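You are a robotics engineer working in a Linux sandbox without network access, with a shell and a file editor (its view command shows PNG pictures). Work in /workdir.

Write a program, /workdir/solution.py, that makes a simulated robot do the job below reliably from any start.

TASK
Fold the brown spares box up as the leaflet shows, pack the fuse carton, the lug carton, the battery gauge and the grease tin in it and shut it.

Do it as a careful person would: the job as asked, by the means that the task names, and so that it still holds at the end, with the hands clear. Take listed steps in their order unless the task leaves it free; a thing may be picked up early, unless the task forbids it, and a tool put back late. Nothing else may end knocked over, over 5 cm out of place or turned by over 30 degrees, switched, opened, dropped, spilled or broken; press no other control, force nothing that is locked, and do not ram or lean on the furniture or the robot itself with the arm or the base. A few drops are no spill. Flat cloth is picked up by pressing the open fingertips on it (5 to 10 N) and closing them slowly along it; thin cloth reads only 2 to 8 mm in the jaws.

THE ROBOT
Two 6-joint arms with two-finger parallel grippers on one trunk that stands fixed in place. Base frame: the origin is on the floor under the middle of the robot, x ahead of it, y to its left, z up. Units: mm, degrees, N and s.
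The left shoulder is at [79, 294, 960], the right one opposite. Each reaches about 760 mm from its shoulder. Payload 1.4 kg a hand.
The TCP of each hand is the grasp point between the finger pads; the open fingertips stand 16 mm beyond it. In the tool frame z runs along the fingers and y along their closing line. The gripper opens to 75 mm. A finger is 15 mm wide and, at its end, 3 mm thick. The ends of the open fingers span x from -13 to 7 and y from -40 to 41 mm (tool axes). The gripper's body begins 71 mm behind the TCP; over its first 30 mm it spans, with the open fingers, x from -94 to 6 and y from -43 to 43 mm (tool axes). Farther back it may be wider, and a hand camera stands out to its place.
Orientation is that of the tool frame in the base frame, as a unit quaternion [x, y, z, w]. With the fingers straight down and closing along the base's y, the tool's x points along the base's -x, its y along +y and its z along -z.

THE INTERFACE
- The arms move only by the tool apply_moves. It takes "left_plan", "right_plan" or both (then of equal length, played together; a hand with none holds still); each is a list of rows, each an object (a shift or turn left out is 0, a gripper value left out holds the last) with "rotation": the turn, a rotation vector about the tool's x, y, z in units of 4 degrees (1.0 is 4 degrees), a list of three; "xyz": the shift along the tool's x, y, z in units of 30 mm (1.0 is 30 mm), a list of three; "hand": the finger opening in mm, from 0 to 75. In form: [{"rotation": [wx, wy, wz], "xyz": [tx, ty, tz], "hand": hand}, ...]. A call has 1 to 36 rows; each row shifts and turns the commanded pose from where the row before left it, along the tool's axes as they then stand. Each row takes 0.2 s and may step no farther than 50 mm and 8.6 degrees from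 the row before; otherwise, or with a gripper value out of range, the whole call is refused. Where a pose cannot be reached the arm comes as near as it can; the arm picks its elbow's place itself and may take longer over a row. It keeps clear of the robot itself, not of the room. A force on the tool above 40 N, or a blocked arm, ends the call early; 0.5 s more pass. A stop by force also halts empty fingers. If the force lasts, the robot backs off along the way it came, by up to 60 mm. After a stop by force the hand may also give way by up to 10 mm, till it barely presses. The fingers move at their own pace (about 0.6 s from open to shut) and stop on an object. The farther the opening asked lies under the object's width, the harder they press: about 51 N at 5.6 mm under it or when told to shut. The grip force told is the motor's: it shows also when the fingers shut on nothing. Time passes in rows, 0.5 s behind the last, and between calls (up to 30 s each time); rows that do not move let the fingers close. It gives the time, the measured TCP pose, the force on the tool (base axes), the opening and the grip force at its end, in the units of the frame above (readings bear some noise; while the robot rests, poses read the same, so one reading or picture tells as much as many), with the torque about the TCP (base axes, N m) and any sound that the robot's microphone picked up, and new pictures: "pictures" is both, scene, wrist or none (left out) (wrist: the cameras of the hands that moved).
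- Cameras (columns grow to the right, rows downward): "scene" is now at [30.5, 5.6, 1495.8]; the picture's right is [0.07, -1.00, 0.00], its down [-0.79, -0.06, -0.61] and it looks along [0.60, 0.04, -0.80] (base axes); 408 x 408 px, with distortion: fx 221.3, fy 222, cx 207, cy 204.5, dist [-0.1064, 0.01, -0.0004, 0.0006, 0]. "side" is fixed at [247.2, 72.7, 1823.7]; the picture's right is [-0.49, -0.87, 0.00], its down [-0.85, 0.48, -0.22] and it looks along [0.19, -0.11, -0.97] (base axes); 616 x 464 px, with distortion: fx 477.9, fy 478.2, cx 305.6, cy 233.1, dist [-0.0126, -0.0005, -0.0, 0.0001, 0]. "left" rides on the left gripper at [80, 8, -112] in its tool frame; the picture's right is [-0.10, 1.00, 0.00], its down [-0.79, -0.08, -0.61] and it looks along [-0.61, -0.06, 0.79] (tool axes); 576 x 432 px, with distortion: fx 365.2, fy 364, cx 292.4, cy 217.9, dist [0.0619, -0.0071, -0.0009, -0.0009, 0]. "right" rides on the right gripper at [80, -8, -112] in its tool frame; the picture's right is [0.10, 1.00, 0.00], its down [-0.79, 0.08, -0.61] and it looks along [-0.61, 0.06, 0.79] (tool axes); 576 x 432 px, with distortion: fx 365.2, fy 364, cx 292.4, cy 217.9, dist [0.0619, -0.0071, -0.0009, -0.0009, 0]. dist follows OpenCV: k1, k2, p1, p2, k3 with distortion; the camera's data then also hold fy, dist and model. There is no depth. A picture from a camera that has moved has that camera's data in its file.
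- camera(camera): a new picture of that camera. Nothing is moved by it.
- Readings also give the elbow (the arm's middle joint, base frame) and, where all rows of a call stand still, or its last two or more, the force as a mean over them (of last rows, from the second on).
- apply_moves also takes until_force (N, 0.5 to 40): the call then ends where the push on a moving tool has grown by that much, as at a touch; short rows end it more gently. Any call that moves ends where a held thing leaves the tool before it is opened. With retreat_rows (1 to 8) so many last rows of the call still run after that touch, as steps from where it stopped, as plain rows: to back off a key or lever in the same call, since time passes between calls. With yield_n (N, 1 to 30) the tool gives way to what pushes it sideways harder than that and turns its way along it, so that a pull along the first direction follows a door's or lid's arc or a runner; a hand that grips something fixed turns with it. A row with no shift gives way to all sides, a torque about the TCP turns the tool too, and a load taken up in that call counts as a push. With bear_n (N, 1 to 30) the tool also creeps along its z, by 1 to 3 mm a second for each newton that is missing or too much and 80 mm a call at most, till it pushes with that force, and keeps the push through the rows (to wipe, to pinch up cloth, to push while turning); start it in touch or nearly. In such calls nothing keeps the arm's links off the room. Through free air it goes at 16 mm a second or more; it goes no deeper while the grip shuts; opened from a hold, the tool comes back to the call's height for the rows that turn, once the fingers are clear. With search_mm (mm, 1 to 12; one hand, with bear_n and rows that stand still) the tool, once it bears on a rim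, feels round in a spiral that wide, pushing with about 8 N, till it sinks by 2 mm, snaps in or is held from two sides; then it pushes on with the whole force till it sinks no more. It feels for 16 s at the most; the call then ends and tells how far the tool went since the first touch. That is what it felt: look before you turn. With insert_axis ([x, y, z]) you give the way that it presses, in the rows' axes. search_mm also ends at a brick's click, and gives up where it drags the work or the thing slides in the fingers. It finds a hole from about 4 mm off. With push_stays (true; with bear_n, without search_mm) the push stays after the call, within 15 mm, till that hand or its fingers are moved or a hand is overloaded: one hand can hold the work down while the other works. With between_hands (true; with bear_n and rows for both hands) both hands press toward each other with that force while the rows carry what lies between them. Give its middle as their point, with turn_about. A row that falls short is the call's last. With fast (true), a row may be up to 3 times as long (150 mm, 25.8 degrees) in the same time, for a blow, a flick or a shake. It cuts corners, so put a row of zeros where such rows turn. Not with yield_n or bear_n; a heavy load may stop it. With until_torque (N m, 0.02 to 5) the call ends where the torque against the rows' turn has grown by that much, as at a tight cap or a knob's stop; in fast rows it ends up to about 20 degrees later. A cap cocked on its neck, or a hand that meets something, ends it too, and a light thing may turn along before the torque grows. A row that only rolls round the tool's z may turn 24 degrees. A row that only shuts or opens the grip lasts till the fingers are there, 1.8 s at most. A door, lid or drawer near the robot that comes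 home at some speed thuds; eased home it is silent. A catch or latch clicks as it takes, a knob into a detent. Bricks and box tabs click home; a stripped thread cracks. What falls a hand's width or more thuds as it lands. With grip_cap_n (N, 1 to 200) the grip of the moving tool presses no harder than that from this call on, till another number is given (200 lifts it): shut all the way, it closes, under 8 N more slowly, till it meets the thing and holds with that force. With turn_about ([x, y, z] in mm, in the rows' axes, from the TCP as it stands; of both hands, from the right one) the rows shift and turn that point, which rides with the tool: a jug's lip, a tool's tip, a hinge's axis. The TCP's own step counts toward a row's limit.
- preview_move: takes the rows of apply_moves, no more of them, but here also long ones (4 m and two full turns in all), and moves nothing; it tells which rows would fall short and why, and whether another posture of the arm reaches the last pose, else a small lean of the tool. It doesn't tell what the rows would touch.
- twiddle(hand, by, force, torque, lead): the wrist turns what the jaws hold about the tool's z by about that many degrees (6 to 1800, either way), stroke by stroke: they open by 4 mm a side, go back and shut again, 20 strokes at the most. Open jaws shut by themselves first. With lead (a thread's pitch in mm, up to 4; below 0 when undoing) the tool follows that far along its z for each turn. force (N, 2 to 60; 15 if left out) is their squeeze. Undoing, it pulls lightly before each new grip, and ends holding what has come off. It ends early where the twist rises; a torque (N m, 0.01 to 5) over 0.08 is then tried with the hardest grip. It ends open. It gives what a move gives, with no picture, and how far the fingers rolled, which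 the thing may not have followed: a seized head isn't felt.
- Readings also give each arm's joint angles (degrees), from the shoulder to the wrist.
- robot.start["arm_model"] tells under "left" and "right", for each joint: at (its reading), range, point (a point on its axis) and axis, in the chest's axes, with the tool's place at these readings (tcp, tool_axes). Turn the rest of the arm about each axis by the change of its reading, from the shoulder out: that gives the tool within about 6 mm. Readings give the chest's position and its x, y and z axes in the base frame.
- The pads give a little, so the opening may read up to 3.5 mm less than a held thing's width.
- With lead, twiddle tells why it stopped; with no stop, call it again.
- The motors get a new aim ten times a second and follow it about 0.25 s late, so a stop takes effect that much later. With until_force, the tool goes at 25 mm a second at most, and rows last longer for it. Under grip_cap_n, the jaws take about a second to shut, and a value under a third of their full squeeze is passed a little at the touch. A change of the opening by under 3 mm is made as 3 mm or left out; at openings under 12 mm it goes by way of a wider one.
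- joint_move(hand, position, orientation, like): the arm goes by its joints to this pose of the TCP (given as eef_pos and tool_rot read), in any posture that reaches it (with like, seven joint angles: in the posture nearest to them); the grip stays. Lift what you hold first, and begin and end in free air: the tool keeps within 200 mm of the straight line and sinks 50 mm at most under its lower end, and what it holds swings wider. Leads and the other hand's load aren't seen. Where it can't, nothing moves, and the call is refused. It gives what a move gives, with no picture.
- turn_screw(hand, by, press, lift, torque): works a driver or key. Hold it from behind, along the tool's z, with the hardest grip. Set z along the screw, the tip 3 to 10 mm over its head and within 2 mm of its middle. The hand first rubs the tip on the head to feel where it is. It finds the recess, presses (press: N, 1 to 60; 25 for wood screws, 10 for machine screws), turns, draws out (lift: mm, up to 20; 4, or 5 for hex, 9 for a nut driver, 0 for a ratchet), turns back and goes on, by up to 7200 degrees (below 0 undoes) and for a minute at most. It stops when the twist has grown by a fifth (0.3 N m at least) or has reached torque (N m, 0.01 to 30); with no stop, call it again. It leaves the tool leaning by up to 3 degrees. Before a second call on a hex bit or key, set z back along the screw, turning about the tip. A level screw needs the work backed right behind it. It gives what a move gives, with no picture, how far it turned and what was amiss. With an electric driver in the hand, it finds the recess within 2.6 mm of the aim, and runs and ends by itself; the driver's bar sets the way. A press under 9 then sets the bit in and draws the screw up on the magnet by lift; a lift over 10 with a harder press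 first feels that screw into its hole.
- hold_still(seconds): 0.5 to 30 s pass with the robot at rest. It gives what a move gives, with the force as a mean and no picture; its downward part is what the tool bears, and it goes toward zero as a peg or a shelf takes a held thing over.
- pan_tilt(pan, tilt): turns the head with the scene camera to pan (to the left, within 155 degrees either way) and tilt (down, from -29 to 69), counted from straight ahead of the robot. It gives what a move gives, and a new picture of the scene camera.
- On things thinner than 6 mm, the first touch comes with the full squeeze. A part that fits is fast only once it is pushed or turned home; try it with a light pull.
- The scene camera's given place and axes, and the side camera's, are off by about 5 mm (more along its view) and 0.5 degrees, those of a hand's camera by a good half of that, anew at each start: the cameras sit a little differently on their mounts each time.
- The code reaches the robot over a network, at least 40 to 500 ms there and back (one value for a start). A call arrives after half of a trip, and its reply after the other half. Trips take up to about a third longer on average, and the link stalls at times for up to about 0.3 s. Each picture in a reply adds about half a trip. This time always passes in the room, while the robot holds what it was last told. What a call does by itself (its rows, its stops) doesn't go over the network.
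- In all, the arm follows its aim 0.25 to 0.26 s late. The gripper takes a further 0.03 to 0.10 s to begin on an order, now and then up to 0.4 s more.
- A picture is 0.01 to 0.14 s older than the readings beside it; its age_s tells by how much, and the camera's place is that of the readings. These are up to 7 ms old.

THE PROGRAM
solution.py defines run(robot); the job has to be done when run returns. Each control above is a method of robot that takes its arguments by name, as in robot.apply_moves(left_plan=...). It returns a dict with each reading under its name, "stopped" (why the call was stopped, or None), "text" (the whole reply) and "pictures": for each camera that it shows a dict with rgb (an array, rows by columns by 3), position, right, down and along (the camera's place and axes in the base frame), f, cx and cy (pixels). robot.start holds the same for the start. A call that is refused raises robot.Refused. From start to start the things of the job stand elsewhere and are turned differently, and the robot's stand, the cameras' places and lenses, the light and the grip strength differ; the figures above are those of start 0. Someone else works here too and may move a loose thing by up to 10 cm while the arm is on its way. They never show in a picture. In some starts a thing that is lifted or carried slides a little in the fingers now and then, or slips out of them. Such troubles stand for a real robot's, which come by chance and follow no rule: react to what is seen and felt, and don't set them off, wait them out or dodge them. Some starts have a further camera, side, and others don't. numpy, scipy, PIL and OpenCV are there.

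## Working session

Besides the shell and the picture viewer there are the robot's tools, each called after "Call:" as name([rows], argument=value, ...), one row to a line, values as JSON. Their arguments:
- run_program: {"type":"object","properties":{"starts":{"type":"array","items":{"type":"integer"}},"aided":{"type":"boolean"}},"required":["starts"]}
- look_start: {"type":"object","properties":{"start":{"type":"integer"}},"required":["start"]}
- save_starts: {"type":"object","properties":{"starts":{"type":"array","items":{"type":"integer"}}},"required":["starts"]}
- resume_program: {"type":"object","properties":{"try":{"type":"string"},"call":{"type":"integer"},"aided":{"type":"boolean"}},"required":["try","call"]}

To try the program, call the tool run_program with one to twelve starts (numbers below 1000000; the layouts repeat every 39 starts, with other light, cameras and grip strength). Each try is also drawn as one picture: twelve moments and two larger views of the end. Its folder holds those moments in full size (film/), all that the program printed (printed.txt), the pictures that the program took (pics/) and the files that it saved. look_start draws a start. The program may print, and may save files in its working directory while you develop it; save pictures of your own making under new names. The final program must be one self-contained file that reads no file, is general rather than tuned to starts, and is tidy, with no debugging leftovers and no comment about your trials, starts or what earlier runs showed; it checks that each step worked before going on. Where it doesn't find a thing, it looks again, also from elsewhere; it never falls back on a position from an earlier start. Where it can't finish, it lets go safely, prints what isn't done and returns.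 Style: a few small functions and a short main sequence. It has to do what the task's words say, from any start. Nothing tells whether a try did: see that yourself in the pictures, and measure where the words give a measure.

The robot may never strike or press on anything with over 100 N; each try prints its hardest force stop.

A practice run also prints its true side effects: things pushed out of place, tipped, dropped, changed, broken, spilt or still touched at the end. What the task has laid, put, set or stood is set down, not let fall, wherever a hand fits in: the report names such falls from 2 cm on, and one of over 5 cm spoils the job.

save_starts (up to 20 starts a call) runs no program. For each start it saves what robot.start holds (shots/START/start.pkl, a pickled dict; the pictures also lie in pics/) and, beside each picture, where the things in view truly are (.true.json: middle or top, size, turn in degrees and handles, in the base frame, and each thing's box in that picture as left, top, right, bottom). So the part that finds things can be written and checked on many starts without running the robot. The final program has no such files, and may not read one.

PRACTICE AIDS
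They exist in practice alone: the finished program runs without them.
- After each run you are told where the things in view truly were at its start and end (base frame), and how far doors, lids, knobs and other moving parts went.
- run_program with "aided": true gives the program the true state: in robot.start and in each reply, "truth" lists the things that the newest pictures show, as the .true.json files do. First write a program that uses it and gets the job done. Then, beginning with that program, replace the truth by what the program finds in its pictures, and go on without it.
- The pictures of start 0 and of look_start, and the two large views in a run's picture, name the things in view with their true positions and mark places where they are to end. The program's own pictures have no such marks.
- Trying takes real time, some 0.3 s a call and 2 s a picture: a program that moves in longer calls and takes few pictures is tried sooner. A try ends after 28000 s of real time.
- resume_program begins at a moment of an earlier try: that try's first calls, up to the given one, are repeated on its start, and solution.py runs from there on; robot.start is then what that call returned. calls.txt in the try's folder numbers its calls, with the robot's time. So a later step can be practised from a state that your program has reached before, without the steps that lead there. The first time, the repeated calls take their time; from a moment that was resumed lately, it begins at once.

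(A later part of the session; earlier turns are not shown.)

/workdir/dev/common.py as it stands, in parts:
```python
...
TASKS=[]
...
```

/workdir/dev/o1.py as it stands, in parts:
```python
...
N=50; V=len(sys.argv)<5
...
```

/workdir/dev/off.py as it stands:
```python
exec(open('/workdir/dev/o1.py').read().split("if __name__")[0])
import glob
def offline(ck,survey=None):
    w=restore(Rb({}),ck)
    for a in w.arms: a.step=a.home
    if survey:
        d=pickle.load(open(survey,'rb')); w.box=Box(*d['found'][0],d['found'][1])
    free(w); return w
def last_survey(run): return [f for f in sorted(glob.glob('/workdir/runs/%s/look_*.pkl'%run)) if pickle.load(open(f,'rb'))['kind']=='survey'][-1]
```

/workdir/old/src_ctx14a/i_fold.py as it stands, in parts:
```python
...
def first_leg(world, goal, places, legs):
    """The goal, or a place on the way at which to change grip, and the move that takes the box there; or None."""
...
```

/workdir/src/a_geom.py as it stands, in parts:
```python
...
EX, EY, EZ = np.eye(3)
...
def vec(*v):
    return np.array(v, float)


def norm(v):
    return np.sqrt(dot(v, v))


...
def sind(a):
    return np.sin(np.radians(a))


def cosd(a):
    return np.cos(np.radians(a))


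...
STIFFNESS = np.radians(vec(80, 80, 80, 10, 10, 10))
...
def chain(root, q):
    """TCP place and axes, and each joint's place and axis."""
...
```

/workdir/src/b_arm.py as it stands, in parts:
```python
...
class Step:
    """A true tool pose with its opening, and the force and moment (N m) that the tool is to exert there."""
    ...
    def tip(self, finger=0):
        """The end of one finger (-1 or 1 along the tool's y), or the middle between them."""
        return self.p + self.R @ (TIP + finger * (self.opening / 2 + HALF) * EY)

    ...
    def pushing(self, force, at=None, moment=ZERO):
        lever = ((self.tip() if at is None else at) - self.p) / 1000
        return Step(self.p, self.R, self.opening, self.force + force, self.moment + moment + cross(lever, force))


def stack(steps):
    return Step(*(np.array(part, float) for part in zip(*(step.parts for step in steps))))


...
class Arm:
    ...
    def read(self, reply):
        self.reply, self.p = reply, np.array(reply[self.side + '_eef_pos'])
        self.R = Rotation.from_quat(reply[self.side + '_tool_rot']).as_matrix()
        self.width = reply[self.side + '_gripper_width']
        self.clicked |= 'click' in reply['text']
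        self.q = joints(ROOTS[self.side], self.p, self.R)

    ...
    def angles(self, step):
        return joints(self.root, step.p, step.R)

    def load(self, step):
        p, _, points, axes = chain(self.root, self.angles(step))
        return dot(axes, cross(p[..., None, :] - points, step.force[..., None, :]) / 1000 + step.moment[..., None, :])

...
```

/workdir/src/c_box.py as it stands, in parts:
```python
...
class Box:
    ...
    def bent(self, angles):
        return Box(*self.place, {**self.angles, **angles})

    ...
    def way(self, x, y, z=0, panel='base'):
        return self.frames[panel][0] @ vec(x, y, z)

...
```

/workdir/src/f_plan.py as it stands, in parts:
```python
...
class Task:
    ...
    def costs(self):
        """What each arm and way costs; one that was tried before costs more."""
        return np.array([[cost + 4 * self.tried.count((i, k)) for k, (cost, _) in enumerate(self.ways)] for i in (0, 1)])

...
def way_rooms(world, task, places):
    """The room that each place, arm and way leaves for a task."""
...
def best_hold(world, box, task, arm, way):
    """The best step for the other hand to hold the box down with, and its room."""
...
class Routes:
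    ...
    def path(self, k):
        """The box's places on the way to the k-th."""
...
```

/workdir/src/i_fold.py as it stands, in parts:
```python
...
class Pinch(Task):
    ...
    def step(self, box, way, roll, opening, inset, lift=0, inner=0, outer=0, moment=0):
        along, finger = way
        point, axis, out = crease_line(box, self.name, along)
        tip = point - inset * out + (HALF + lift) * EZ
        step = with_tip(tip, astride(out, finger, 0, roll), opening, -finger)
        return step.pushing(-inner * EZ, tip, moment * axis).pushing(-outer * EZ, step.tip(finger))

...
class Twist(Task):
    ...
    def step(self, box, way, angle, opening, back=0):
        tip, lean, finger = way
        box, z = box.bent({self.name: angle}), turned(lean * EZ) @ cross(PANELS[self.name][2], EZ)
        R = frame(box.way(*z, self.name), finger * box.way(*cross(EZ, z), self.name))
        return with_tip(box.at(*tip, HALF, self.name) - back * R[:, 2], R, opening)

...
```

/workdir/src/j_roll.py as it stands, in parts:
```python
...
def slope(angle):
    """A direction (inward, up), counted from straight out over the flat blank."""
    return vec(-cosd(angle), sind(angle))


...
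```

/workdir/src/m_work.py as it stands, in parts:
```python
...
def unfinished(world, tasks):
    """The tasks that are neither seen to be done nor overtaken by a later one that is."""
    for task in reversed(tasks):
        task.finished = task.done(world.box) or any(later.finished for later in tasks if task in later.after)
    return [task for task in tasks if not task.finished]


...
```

```bash
cd /workdir
cd dev && cat > sim2.py <<'EOF'
# planar quasi-static model of the front wall roll
exec(open('off.py').read())
L=vec(48.2,6.7,46.6)
def joints2(a):
    c=np.cumsum(a,-1); d=np.stack([-cosd(c),sind(c)],-1); return np.concatenate([0*d[:,:1],np.cumsum(d*L[:,None],1)],1)+vec(0,1.5),d
def cr(a,b): return a[...,0]*b[...,1]-a[...,1]*b[...,0]
def simulate(rows,rests,C,n=60,seed=0,mu=.55,verbose=False,noise=1):
    """rows: (inward, up, lean, opening, push, rise); C: compliance per row"""
    g=np.random.default_rng(seed); N=lambda *s:g.normal(size=s)*noise; 
    err=N(n,2)*(2.5,2.2); fb=N(n,2)*.5; My=240*(1+N(n,1)*.1)*(1+N(n,3)*.04)*vec(1.03,.99,.99); ear=g.uniform(0,60,n); mu=mu*(1+.15*N(n))
    rest=np.clip(np.array(rests,float)+N(n,3)*(1,3,1),0,None); top=rest/.64+18.7; a=rest.copy(); rows=[np.r_[r,[0]*(6-len(r))] for r in rows]
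    x=np.tile(rows[0][:2],(n,1))+err; ft=np.zeros((n,3)); log=[]; peak=np.zeros(n); lift=np.zeros(n); old=None
    for j,(r0,r1) in enumerate(zip(rows,rows[1:])):
        for s in np.linspace(0,1,700):
            r=r0+s*(r1-r0); c=C[j]+s*(C[j+1]-C[j]); K=np.linalg.inv(c)
            P,d=joints2(a); F=np.zeros((n,2)); M=np.zeros((n,3)); 
            up=slope(90-r[2]); back=slope(90-r[2]+9); nb=slope(180-r[2]+9)
            new=[]
            # fingertip (radius 1.5) on the three panels' outer faces, edge and knee on the finger's back
            cons=[]
            best=np.full(n,-99.); N0=np.zeros((n,2)); Q0=np.zeros((n,2)); k0=np.zeros(n,int)
            for k in range(3):
                t=((x-P[:,k])*d[:,k]).sum(1).clip(0,L[k]); q=P[:,k]+t[:,None]*d[:,k]; v=q-x; dist=norm(v); pen=3-dist; m=pen>best; best=np.where(m,pen,best); N0[m]=(v/dist[:,None])[m]; Q0[m]=q[m]; k0[m]=k
            cons.append((best,N0,Q0,k0))
            for p,k in ((P[:,3],2),(P[:,1],0)):
                v=p-x; al=v@back; pen=np.where((al>0)&(v@nb>-3),3-v@nb,-9); cons.append((pen,np.tile(nb,(n,1)),p,np.full(n,k)))
            for i,(pen,nn,q,k) in enumerate(cons):
                fn=4*pen.clip(0); tt=nn[:,::-1]*(-1,1)
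                if old is not None:
                    da=np.radians(a-old[0]); vq=sum((k>=m)[:,None]*da[:,m,None]*((q-P[:,m])[:,::-1]*(1,-1)) for m in range(3))
                    ft[:,i]=np.clip(ft[:,i]+3*((x-old[1]-vq)*tt).sum(1),-mu*fn,mu*fn)
                f=fn[:,None]*nn+ft[:,i,None]*tt; F+=f
                for m in range(3): M[:,m]+=(k>=m)*-cr(q-P[:,m],f)
            old=a.copy(),x.copy()
            top=np.maximum(top,a); rest=np.maximum(rest,.64*top-12); Mc=My*(a-rest)/(.36*top+12)
            Mc[:,0]+=ear*np.interp(a[:,0],(5,25,60,90),(0,1,1,.3))+8*(a[:,0]-90).clip(0)-400*(-a[:,0]).clip(0)
            net=M-Mc; net=np.sign(net)*(abs(net)-15).clip(0)
            a=a+net*vec(.0006,.0016,.0016)
            x=x+.07*((r[:2]+err-x)@K+r[4:]+fb-F)
            peak=np.maximum(peak,a[:,0]); lift=np.maximum(lift,F[:,1]*(153-x[:,0])+F[:,0]*x[:,1])
        depth=L[2]-((x-P[:,2])*d[:,2]).sum(1); log.append((a.copy(),depth))
        if verbose: print(np.round(r1,1),'front',np.percentile(a[:,0],(3,50,97)).round(),'t+i',np.percentile(a[:,1:].sum(1),(3,50,97)).round(),'depth',np.percentile(depth,(3,50,97)).round())
    ok=(a[:,0]>72)&(a.sum(1)>195)&(depth>0)&(depth<32)
    return ok.mean(),np.percentile(peak,(50,97)).round(),np.percentile(lift,(50,97)).round()
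def compliance(w,arm,box,task,way,rows):
    out=[]
    for row in rows:
        s=task.step(box,way,*row[:4]); ax=[-box.way(0,task.end),EZ]
        out.append([[(Step(*chain(arm.root,arm.angles(s)+arm.load(s.pushing(.1*f))/STIFFNESS)[:2],s.opening).tip()-s.tip())@g*10 for g in ax] for f in ax])
    return np.array(out)
if __name__=='__main__':
    w=offline(sys.argv[1]); T=unfinished(w,TASKS); t=[t for t in T if isinstance(t,Roll)][0]; box=w.box.bent(dict(front=0,top=18,inner=0))
    r=way_rooms(w,t,vec(*box.place)[None])[0]; i,k=np.unravel_index((r-t.costs()).argmax(),r.shape); way=t.ways[k][1]; print(i,way,r.max(),best_hold(w,box,t,w.arms[i],way)[1])
    rows=t.rows(box)[2:]; C=compliance(w,w.arms[i],box,t,way,rows); print(C[[0,-1]].round(1).tolist())
    print(simulate(rows,(0,18,0),C,verbose=True))
EOF
OMP_NUM_THREADS=1 python3 sim2.py 074s2_249
```

```text
0 (0, 1, 0) 30.0 14.698396053037754
[[[4.0, 1.9], [1.9, 1.8]], [[7.4, 1.0], [0.9, 2.2]]]
[-97.1   4.   25.    0.    0.7   0. ] front [-0.  0.  2.] t+i [14. 19. 24.] depth [ 1.  5. 11.]
[-71.9  38.2  25.    0.    6.1  -2.8] front [ 6.  8. 11.] t+i [41. 46. 54.] depth [11. 16. 21.]
[-51.2  54.7  25.    0.    7.2  -2.7] front [16. 20. 23.] t+i [55. 58. 62.] depth [15. 20. 25.]
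[-27.8  66.1  20.   20.    5.6  -4.4] front [19. 27. 37.] t+i [55. 63. 70.] depth [16. 21. 26.]
[-1.5 70.  15.  40.   3.6 -5.6] front [19. 32. 54.] t+i [56. 83. 91.] depth [15. 20. 30.]
[20.  65.3 12.  46.   1.9 -6.1] front [16. 32. 79.] t+i [ 54. 106. 112.] depth [15. 20. 34.]
[34.7 55.8 10.  48.   0.5 -6.1] front [ 12.  29. 101.] t+i [ 50. 127. 134.] depth [ 9. 18. 38.]
[38.6 47.   8.  48.   0.2 -6. ] front [  7.  17. 109.] t+i [ 50. 114. 148.] depth [-2. 18. 45.]
[36.7 35.8  4.  44.   0.2 -6.3] front [  3.  13. 114.] t+i [ 54.  79. 157.] depth [ 0. 41. 58.]
[31.9 26.4 -2.  44.   0.3 -7.3] front [  1.  11. 106.] t+i [ 33.  77. 165.] depth [ 3. 57. 70.]
(np.float64(0.1), array([ 33., 115.]), array([248., 812.]))
```

```bash
cd /workdir && ls dev src && wc -l src/*
```

```text
dev:
L.py
M.py
S.py
__pycache__
avg.npy
avg.py
build.py
cal
ck
common.py
ed.py
errfit.py
fitlog.py
fits.pkl
fric.py
kin.py
lib.py
lp.py
mock.py
mont.py
o1.py
o2.py
o3.py
o4.py
o5.py
o6.py
o7.py
off.py
offcal.py
p
pb.py
pl.py
prev.pkl
prev.py
q
r2.py
r3.py
reach.py
rect.py
rl.py
sim2.py
stiff.py
t1.py
t10.py
t11.py
t12.py
t13.py
t14.py
t15.py
t16.py
t17.py
t18.py
t19.py
t2.py
t20.py
t21.py
t22.py
t23.py
t24.py
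t25.py
t26.py
t27.py
t3.py
t4.py
t5.py
t6.py
t7.py
t8.py
t9.py
tables.pkl
tips.py
u.py
v1.py
v12.py
v13.py
v2.py
v3.py
v4.py
v5.py
v6.py
v7.py
v8.py
vis.py
w1.py
w2.py
w3.py
w4.py
w5.py
x.py

src:
a_geom.py
b_arm.py
c_box.py
d_see.py
e_find.py
f_plan.py
g_move.py
h_cal.py
i_fold.py
j_roll.py
k_items.py
l_pack.py
m_work.py
n_start.py
z_main.py
   182 src/a_geom.py
   170 src/b_arm.py
   143 src/c_box.py
   205 src/d_see.py
   106 src/e_find.py
   188 src/f_plan.py
    56 src/g_move.py
    75 src/h_cal.py
   252 src/i_fold.py
   292 src/j_roll.py
    88 src/k_items.py
   169 src/l_pack.py
   161 src/m_work.py
    31 src/n_start.py
    15 src/z_main.py
  2133 total
```

```bash
cd /workdir && cat src/j_roll.py && cat dev/sim2.py
```

```text
class Push(Task):
    """Push panels up and over with one fingertip, while the other hand holds the base down.

    A row is the fingertip's place (inward from the base's crease, up), the hand's outward lean, its opening,
    and its force (inward, up)."""
    ways = [(.15 * abs(tilt) + .1 * abs(x), (x, outer, tilt))
            for x in (0, 25, -25) for outer in (1, -1) for tilt in (0, 15, -15)]

    def step(self, box, way, inward, up, lean, opening=0, push=0, rise=0):
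        x, outer, tilt = way
        out, tip = box.way(0, self.end), box.at(x, self.end * (76.5 - inward), up)
        return with_tip(tip, astride(out, outer, tilt, -lean), opening, -outer).pushing(rise * EZ - push * out, tip)


def slope(angle):
    """A direction (inward, up), counted from straight out over the flat blank."""
    return vec(-cosd(angle), sind(angle))


def crease_moment(rest, angle):
    """In N mm, for one of the long creases."""
    return 240 * np.clip((angle - rest) / (.56 * rest + 17), 0, 1)


class Roll(Push):
    """The front wall goes up, and its top and the inner wall over the ears, till the tabs click home."""
    hold, end, result = 15, -1, {'front': 90, 'top': 81, 'inner': 99, ('front ear', 1): 90, ('front ear', -1): 90}
    touches = 'base', *result
    # the angles of front wall, top and inner wall; the fingertip's depth past the edge, the lean and the opening
    STATES = [(9, 42, 0, 17, 25, 0), (21, 55, 0, 17, 25, 0), (38, 64, 0, 17, 20, 20), (57, 70, 0, 16, 15, 40),
              (73, 75, 0, 15, 12, 46), (85, 81, 0, 14, 10, 48), (88, 90, 12, 13, 8, 48), (88, 90, 31, 12, 4, 44),
              (88, 90, 48, 11, -2, 44)]

    def __init__(self, after):
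        self.after = after

    def __str__(self):
        return 'rolling the front wall over'

    def done(self, box):
        return box.angles['front'] > 80 and box.angles['top'] + box.angles['inner'] > 120

    def row(self, rests, front, top, inner, depth, lean, opening):
        knee = 48.2 * slope(front)
        edge = knee + 6.7 * slope(front + top) + 46.6 * slope(front + top + inner)
        face = max(front + top + inner, 99 - lean)
        tip = edge - depth * slope(face) - 3 * slope(face + 90)
        levers = np.array([(-y, x) for x, y in (tip if face > 99 - lean else edge) - np.array([(0, 0), knee])])
        force = np.linalg.solve(-levers, (crease_moment(rests[0], front), crease_moment(rests[1], top)))
        return tip[0], max(4, tip[1] + HALF), lean, opening, *force

    def rows(self, box):
        rests = [box.angles[name] for name in ('front', 'top', 'inner')] if self.ready() else (0, 19, 0)
        loaded = rests[0] + 8, min(90, 1.36 * rests[1] + 11), 1.45 * rests[2] + 11
        inward, up = self.row(rests, *np.maximum(rests, (0, 10, 0)), 17, 25, 0)[:2]
        return [(inward - 20, up + 45, 25), (inward - 20, up + 6, 25), (inward - 18, up, 25), (inward, up, 25, 0, .7)] + [
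            self.row(rests, *np.maximum(state[:3], loaded), *state[3:]) for state in self.STATES if state[0] > rests[0]]

    def path(self, box, way):
        rows = self.rows(box)
        return [self.step(box, way, *row) for row in rows[:1] + rows[:1:-2][::-1] + [(10, 17, -22, 18, 3, -12), (12, 75, 0, 35)]]

    def footing(self, way):
        return [(way[0], y) for y in (-200, 0, 70)]

    def holds(self, way):
        return [(way[0] + x, y) for y in (45, 62, 25) for x in (0, 25, -25)]

    def do(self, world, arm, way, hold):
        box = approach(world, arm, self.path(world.box, way)[0])

        def go(*rows, pace=6):
            arm.go(*(self.step(box, way, *row) for row in rows), pace=pace)
        go(self.rows(box)[1], pace=15)
        go(*self.rows(box)[2:])
        arm.clicked = False
        for _ in range(3):
            arm.grip = 50
            go(*[(10, 17, -10, 15, 4, -4)] * 5, pace=4)
            go((10, 17, -10, 15, 3, -12), (10, 17, -22, 18, 3, -12), pace=4)
            for arm.grip in (25, 14):
                go(*[(10, 17, -22, 18, 3, -12)] * 3)
            if arm.clicked:
                world.before = {}
                break
            go((10, 17, -10, 15, 4, -2))
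        arm.grip = 0
        go((12, 17, -20, 35))
        go((12, 75, 0, 35), pace=12)


class Lift(Handle):
    """Raise the lid off the table by its flap."""
    hold = 10

    def __init__(self, after):
        super().__init__('flap', 0, after)
        self.touches, self.result = ['flap'], {'back': 19, 'lid': 0, 'flap': 46}

    def __str__(self):
        return 'raising the lid'

    def done(self, box):
        return box.angles['back'] + box.angles['lid'] > 14

    def raised(self, box, way, angle, force=1.5, flap=60, moment=0):
        box = box.bent({'back': .85 * angle, 'lid': .15 * angle})
        return self.step(box, way, flap, 3).pushing(force * box.way(0, 0, 1, 'lid'), moment=moment * box.way(1, 0))

    def path(self, box, way):
        return super().path(box, way)[::2] + [self.raised(box, way, angle) for angle in (35, 66)]

    def holds(self, way):
        return [(x, y) for y in (30, 0, 55) for x in (0, 45, -45)]

    def do(self, world, arm, way, hold):
        box = self.take(world, arm, way)
        arm.go(*(self.raised(box, way, angle) for angle in np.linspace(6, 66, 11)), pace=10)
        if box.angles['flap'] > 56:
            arm.go(self.raised(box, way, 64, 2.3, 22, -.22), pace=6)
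        arm.go(*(self.raised(box, way, angle, 0, 52) for angle in (54, 42, 30)))
        arm.grip = 0
        arm.go(arm.step.but(opening=55))
        arm.go(arm.step.back(45))


def by_ridge(back, lid, angle, along):
    """A fingertip's place (inward, up) against a face that leaves the ridge of lid and flap at this angle."""
    return vec(0, HALF) + 48.1 * slope(back) + 143 * slope(back + lid) + along * slope(angle) - 3 * slope(angle + 90)


class Raise(Push):
    """Push the lid on till the back wall stands."""
    hold, end, expected, farthest, result = 10, 1, (20, 0), 116, {'back': 40, 'lid': 8}
    touches = 'back', 'lid', 'flap'
    # the lid's angle from the table, and the hand's lean
    STATES = (40, 45), (62, 40), (84, 32), (102, 25), (116, 25)

    def __init__(self, after):
        self.after = after

    def __str__(self):
        return 'raising the back wall'

    def done(self, box):
        return box.angles['back'] > 32

    def rests(self, box):
        return vec(box.angles['back'], box.angles['lid']) if self.ready() else vec(*self.expected)

    def creases(self, box, angle):
        """How the back wall and the lid share an angle when the lid is pushed."""
        rests = self.rests(box)
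        gives = (.56 * rests + 17) * (1, .8)
        back = min(90, angle - rests[1] - gives[1] * np.clip((angle - rests.sum()) / gives.sum(), 0, 1))
        return back, angle - back

    def row(self, box, angle, lean, force=0):
        """The fingertip 20 mm under the ridge, pushing square to the lid."""
        tip = by_ridge(*self.creases(box, angle), max(angle, 105 - lean), -20)
        return *tip, lean, 0, *force * slope(max(angle, 50) + 90)

    def rows(self, box):
        rest = self.rests(box).sum()
        inward, up, lean = self.row(box, rest, np.interp(rest, *zip(*self.STATES)))[:3]
        return [(inward - 55, up + 30, lean), (inward - 30, up, lean), (inward, up, lean, 0, .7, 0)] + [
            self.row(box, *state, 1.6) for state in self.STATES if state[0] > rest + 8]

    def path(self, box, way):
        return [self.step(box, way, *row) for row in self.rows(box)]

    def swept(self, box):
        return box.bent(dict(zip(('back', 'lid'), self.creases(box, self.farthest))))

    def holds(self, way):
        return [(x, y) for y in (-10, 2, -22) for x in (0, 40, -40)]

    def push(self, world, arm, way):
        box = approach(world, arm, self.path(world.box, way)[0])
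        arm.go(*Raise.path(self, box, way), pace=8)
        return box

    def do(self, world, arm, way, hold):
        box = self.push(world, arm, way)
        arm.go(*(self.step(box, way, *self.row(box, *state)) for state in self.STATES[3:0:-1]))
        arm.go(arm.step.but(box.way(0, 45, 15)))


class Tuck(Push):
    """An upright finger bends the flap of the lowered lid by its edge, till that stands inside the front wall."""
    end, touches, lid, FLAPS = 1, list(PANELS), 152, (30, 60, 74, 86, 97)
    ways = [(.15 * abs(tilt), (0, outer, tilt)) for outer in (1, -1) for tilt in (0, 15, -15, 30, -30)]

    def at(self, box, way, flap):
        flap = max(flap, box.angles['flap'])
        inward, up = by_ridge(89, self.lid - 89, self.lid + flap, 39.4)
        force = .72 * crease_moment(box.angles['flap'], flap) / 39.4 / max(.5, -sind(self.lid + flap))
        return self.step(box, way, inward, max(up - 22, 58), -6, 0, -force)

    def path(self, box, way):
        steps = [self.at(box, way, flap) for flap in self.FLAPS]
        return [steps[0].but(box.way(0, -30, 40)), steps[0].but(box.way(0, -14))] + steps


class Shut(Raise):
    """Bring the lid down with a fingertip on its middle, and press it home while the other hand tucks the flap in."""
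    touches = 'back', 'lid', 'flap', 'top', 'inner', 'front', ('wing', 1), ('wing', -1)
    ways = [way for way in Push.ways if not way[1][0]]
    expected, farthest, held, result = (40, 7), 125, -5, {'back': 88, 'lid': 93, 'flap': 86}
    # the lid's angle, and the force on it (inward, up)
    DOWN = (116, 3, -1.5), (125, 2.2, -3.5), (140, 1.5, -2.6), (Tuck.lid, 1, -2.3)

    def __str__(self):
        return 'shutting the lid'

    def done(self, box):
        return box.angles['back'] + box.angles['lid'] > 172

    def on_lid(self, box, way, angle, push, rise):
        return self.step(box, way, *by_ridge(*self.creases(box, angle), angle, -76), np.interp(angle, (125, 155), (25, 38)), 0, push, rise)

    def path(self, box, way):
        rows = self.DOWN + ((Tuck.lid, 5, -7), (174, 5, -13), (182, 2, -16))
        return super().path(box, way) + [self.on_lid(box, way, *row) for row in rows]

    def limits(self, world, places):
        return way_rooms(world, Tuck(), places).max(2)[:, ::-1, None]

    def holds(self, way):
        return [(x, y, 19) for y in (-20, -34) for x in (-32, 32, -48, 48)]

    def tucking_way(self, world, arm, anchor):
        tuck, i = Tuck(), world.arms.index(arm)
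        near = [apart(arm, stack(tuck.path(world.box, way)), world.other(arm), anchor).min() for _, way in tuck.ways]
        rooms = np.minimum(way_rooms(world, tuck, vec(*world.box.place)[None])[0, i], np.add(near, 12))
        return tuck.ways[np.argmax(rooms - tuck.costs()[i])][1]

    def tuck(self, box, arm, way, helper, steps):
        """The hands squeeze lid and flap together, and the lid goes down; gives whether the flap's edge went in."""
        trim, lag = ZERO, arm.pose().tip() - arm.step.tip()

        def squeeze(step, angle, down, further=0):
            force = (step.force + .17 * trim) @ box.R[:, 1]
            play({arm: [self.on_lid(box, way, angle, 1 + .7 * force, -down - .7 * force)],
                  helper: [step.but(trim).pushing(step.force + .4 * (down - 3) * EZ)]}, 4)
            slid, high = ((arm.pose().tip() - arm.step.tip() - lag) @ box.R)[1:]
            short = (step.tip() - helper.pose().tip()) @ box.R + (further + slid - np.clip(slid, -2, 3)) * EY
            probe(WORLD, arm, box, way[1], helper, np.r_[short, slid, high, force])
            return short, high
        helper.go(*steps[1:3], pace=8)
        for step in steps[3:]:
            for _ in range(6):
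                short, _ = squeeze(step, Tuck.lid, 2.3)
                enough = short[1] < (2 if step is steps[-1] else 7)
                trim = trim + box.way(0, np.clip(short[1], -5, 7 * (not enough)), np.clip(short[2], -5, 5))
                if enough:
                    break
        for further in np.arange(6) * 1.2:
            short, high = squeeze(step, 174, 9, further)
            if high < 6:
                return True
            trim = trim + box.way(0, np.clip(short[1] + 1.2, 0, 6))
        return False

    def do(self, world, arm, way, hold):
        globals()['WORLD'] = world
        box, helper = self.push(world, arm, way), world.other(arm)
        *down, anchor, _, _ = self.path(box, way)[-len(self.DOWN) - 3:]
        arm.go(*down[:2], pace=6)
        helper.go(helper.step.but(), pace=4)
        helper.go(helper.step.back(55))
        world.box = self.swept(box)
        helper_way = self.tucking_way(world, helper, anchor)
        travel(world, helper, Tuck().path(box, helper_way)[0])
        arm.go(*down[2:], pace=6)
        world.box = box.bent({'back': 89, 'lid': Tuck.lid - 89})
        box = box.moved(*world.look(helper).place)
        probe(world, arm, box, way[1], helper)
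        steps = Tuck().path(box, helper_way)
        inside = self.tuck(box, arm, way, helper, steps)
        play({arm: [self.on_lid(box, way, 174, 2, -10)], helper: [helper.step.but(box.way(0, -8, 4))]}, 5)
        helper.go(steps[0])
        probe(world, arm, box, way[1], helper)
        if inside:
            arm.go(*[self.on_lid(box, way, 182, 2, -16)] * 4, pace=4)
        probe(world, arm, box, way[1], helper)
        park(world, helper)
        if not inside:
            arm.go(*(step.but() for step in down[::-1]), down[0].but(box.way(0, 50, 20)), pace=8)
            world.box = box.bent({'back': 52, 'lid': 50})
            raise Trouble('the flap did not go in')
        lift_off(arm)
# planar quasi-static model of the front wall roll
exec(open('off.py').read())
L=vec(48.2,6.7,46.6)
def joints2(a):
    c=np.cumsum(a,-1); d=np.stack([-cosd(c),sind(c)],-1); return np.concatenate([0*d[:,:1],np.cumsum(d*L[:,None],1)],1)+vec(0,1.5),d
def cr(a,b): return a[...,0]*b[...,1]-a[...,1]*b[...,0]
def simulate(rows,rests,C,n=60,seed=0,mu=.55,verbose=False,noise=1):
    """rows: (inward, up, lean, opening, push, rise); C: compliance per row"""
    g=np.random.default_rng(seed); N=lambda *s:g.normal(size=s)*noise; 
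    err=N(n,2)*(2.5,2.2); fb=N(n,2)*.5; My=240*(1+N(n,1)*.1)*(1+N(n,3)*.04)*vec(1.03,.99,.99); ear=g.uniform(0,60,n); mu=mu*(1+.15*N(n))
    rest=np.clip(np.array(rests,float)+N(n,3)*(1,3,1),0,None); top=rest/.64+18.7; a=rest.copy(); rows=[np.r_[r,[0]*(6-len(r))] for r in rows]
    x=np.tile(rows[0][:2],(n,1))+err; ft=np.zeros((n,3)); log=[]; peak=np.zeros(n); lift=np.zeros(n); old=None
    for j,(r0,r1) in enumerate(zip(rows,rows[1:])):
        for s in np.linspace(0,1,700):
            r=r0+s*(r1-r0); c=C[j]+s*(C[j+1]-C[j]); K=np.linalg.inv(c)
            P,d=joints2(a); F=np.zeros((n,2)); M=np.zeros((n,3)); 
            up=slope(90-r[2]); back=slope(90-r[2]+9); nb=slope(180-r[2]+9)
            new=[]
            # fingertip (radius 1.5) on the three panels' outer faces, edge and knee on the finger's back
            cons=[]
            best=np.full(n,-99.); N0=np.zeros((n,2)); Q0=np.zeros((n,2)); k0=np.zeros(n,int)
            for k in range(3):
                t=((x-P[:,k])*d[:,k]).sum(1).clip(0,L[k]); q=P[:,k]+t[:,None]*d[:,k]; v=q-x; dist=norm(v); pen=3-dist; m=pen>best; best=np.where(m,pen,best); N0[m]=(v/dist[:,None])[m]; Q0[m]=q[m]; k0[m]=k
            cons.append((best,N0,Q0,k0))
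            for p,k in ((P[:,3],2),(P[:,1],0)):
                v=p-x; al=v@back; pen=np.where((al>0)&(v@nb>-3),3-v@nb,-9); cons.append((pen,np.tile(nb,(n,1)),p,np.full(n,k)))
            for i,(pen,nn,q,k) in enumerate(cons):
                fn=4*pen.clip(0); tt=nn[:,::-1]*(-1,1)
                if old is not None:
                    da=np.radians(a-old[0]); vq=sum((k>=m)[:,None]*da[:,m,None]*((q-P[:,m])[:,::-1]*(1,-1)) for m in range(3))
                    ft[:,i]=np.clip(ft[:,i]+3*((x-old[1]-vq)*tt).sum(1),-mu*fn,mu*fn)
                f=fn[:,None]*nn+ft[:,i,None]*tt; F+=f
                for m in range(3): M[:,m]+=(k>=m)*-cr(q-P[:,m],f)
            old=a.copy(),x.copy()
            top=np.maximum(top,a); rest=np.maximum(rest,.64*top-12); Mc=My*(a-rest)/(.36*top+12)
            Mc[:,0]+=ear*np.interp(a[:,0],(5,25,60,90),(0,1,1,.3))+8*(a[:,0]-90).clip(0)-400*(-a[:,0]).clip(0)
            net=M-Mc; net=np.sign(net)*(abs(net)-15).clip(0)
            a=a+net*vec(.0006,.0016,.0016)
            x=x+.07*((r[:2]+err-x)@K+r[4:]+fb-F)
            peak=np.maximum(peak,a[:,0]); lift=np.maximum(lift,F[:,1]*(153-x[:,0])+F[:,0]*x[:,1])
        depth=L[2]-((x-P[:,2])*d[:,2]).sum(1); log.append((a.copy(),depth))
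        if verbose: print(np.round(r1,1),'front',np.percentile(a[:,0],(3,50,97)).round(),'t+i',np.percentile(a[:,1:].sum(1),(3,50,97)).round(),'depth',np.percentile(depth,(3,50,97)).round())
    ok=(a[:,0]>72)&(a.sum(1)>195)&(depth>0)&(depth<32)
    return ok.mean(),np.percentile(peak,(50,97)).round(),np.percentile(lift,(50,97)).round()
def compliance(w,arm,box,task,way,rows):
    out=[]
    for row in rows:
        s=task.step(box,way,*row[:4]); ax=[-box.way(0,task.end),EZ]
        out.append([[(Step(*chain(arm.root,arm.angles(s)+arm.load(s.pushing(.1*f))/STIFFNESS)[:2],s.opening).tip()-s.tip())@g*10 for g in ax] for f in ax])
    return np.array(out)
if __name__=='__main__':
    w=offline(sys.argv[1]); T=unfinished(w,TASKS); t=[t for t in T if isinstance(t,Roll)][0]; box=w.box.bent(dict(front=0,top=18,inner=0))
    r=way_rooms(w,t,vec(*box.place)[None])[0]; i,k=np.unravel_index((r-t.costs()).argmax(),r.shape); way=t.ways[k][1]; print(i,way,r.max(),best_hold(w,box,t,w.arms[i],way)[1])
    rows=t.rows(box)[2:]; C=compliance(w,w.arms[i],box,t,way,rows); print(C[[0,-1]].round(1).tolist())
    print(simulate(rows,(0,18,0),C,verbose=True))
```

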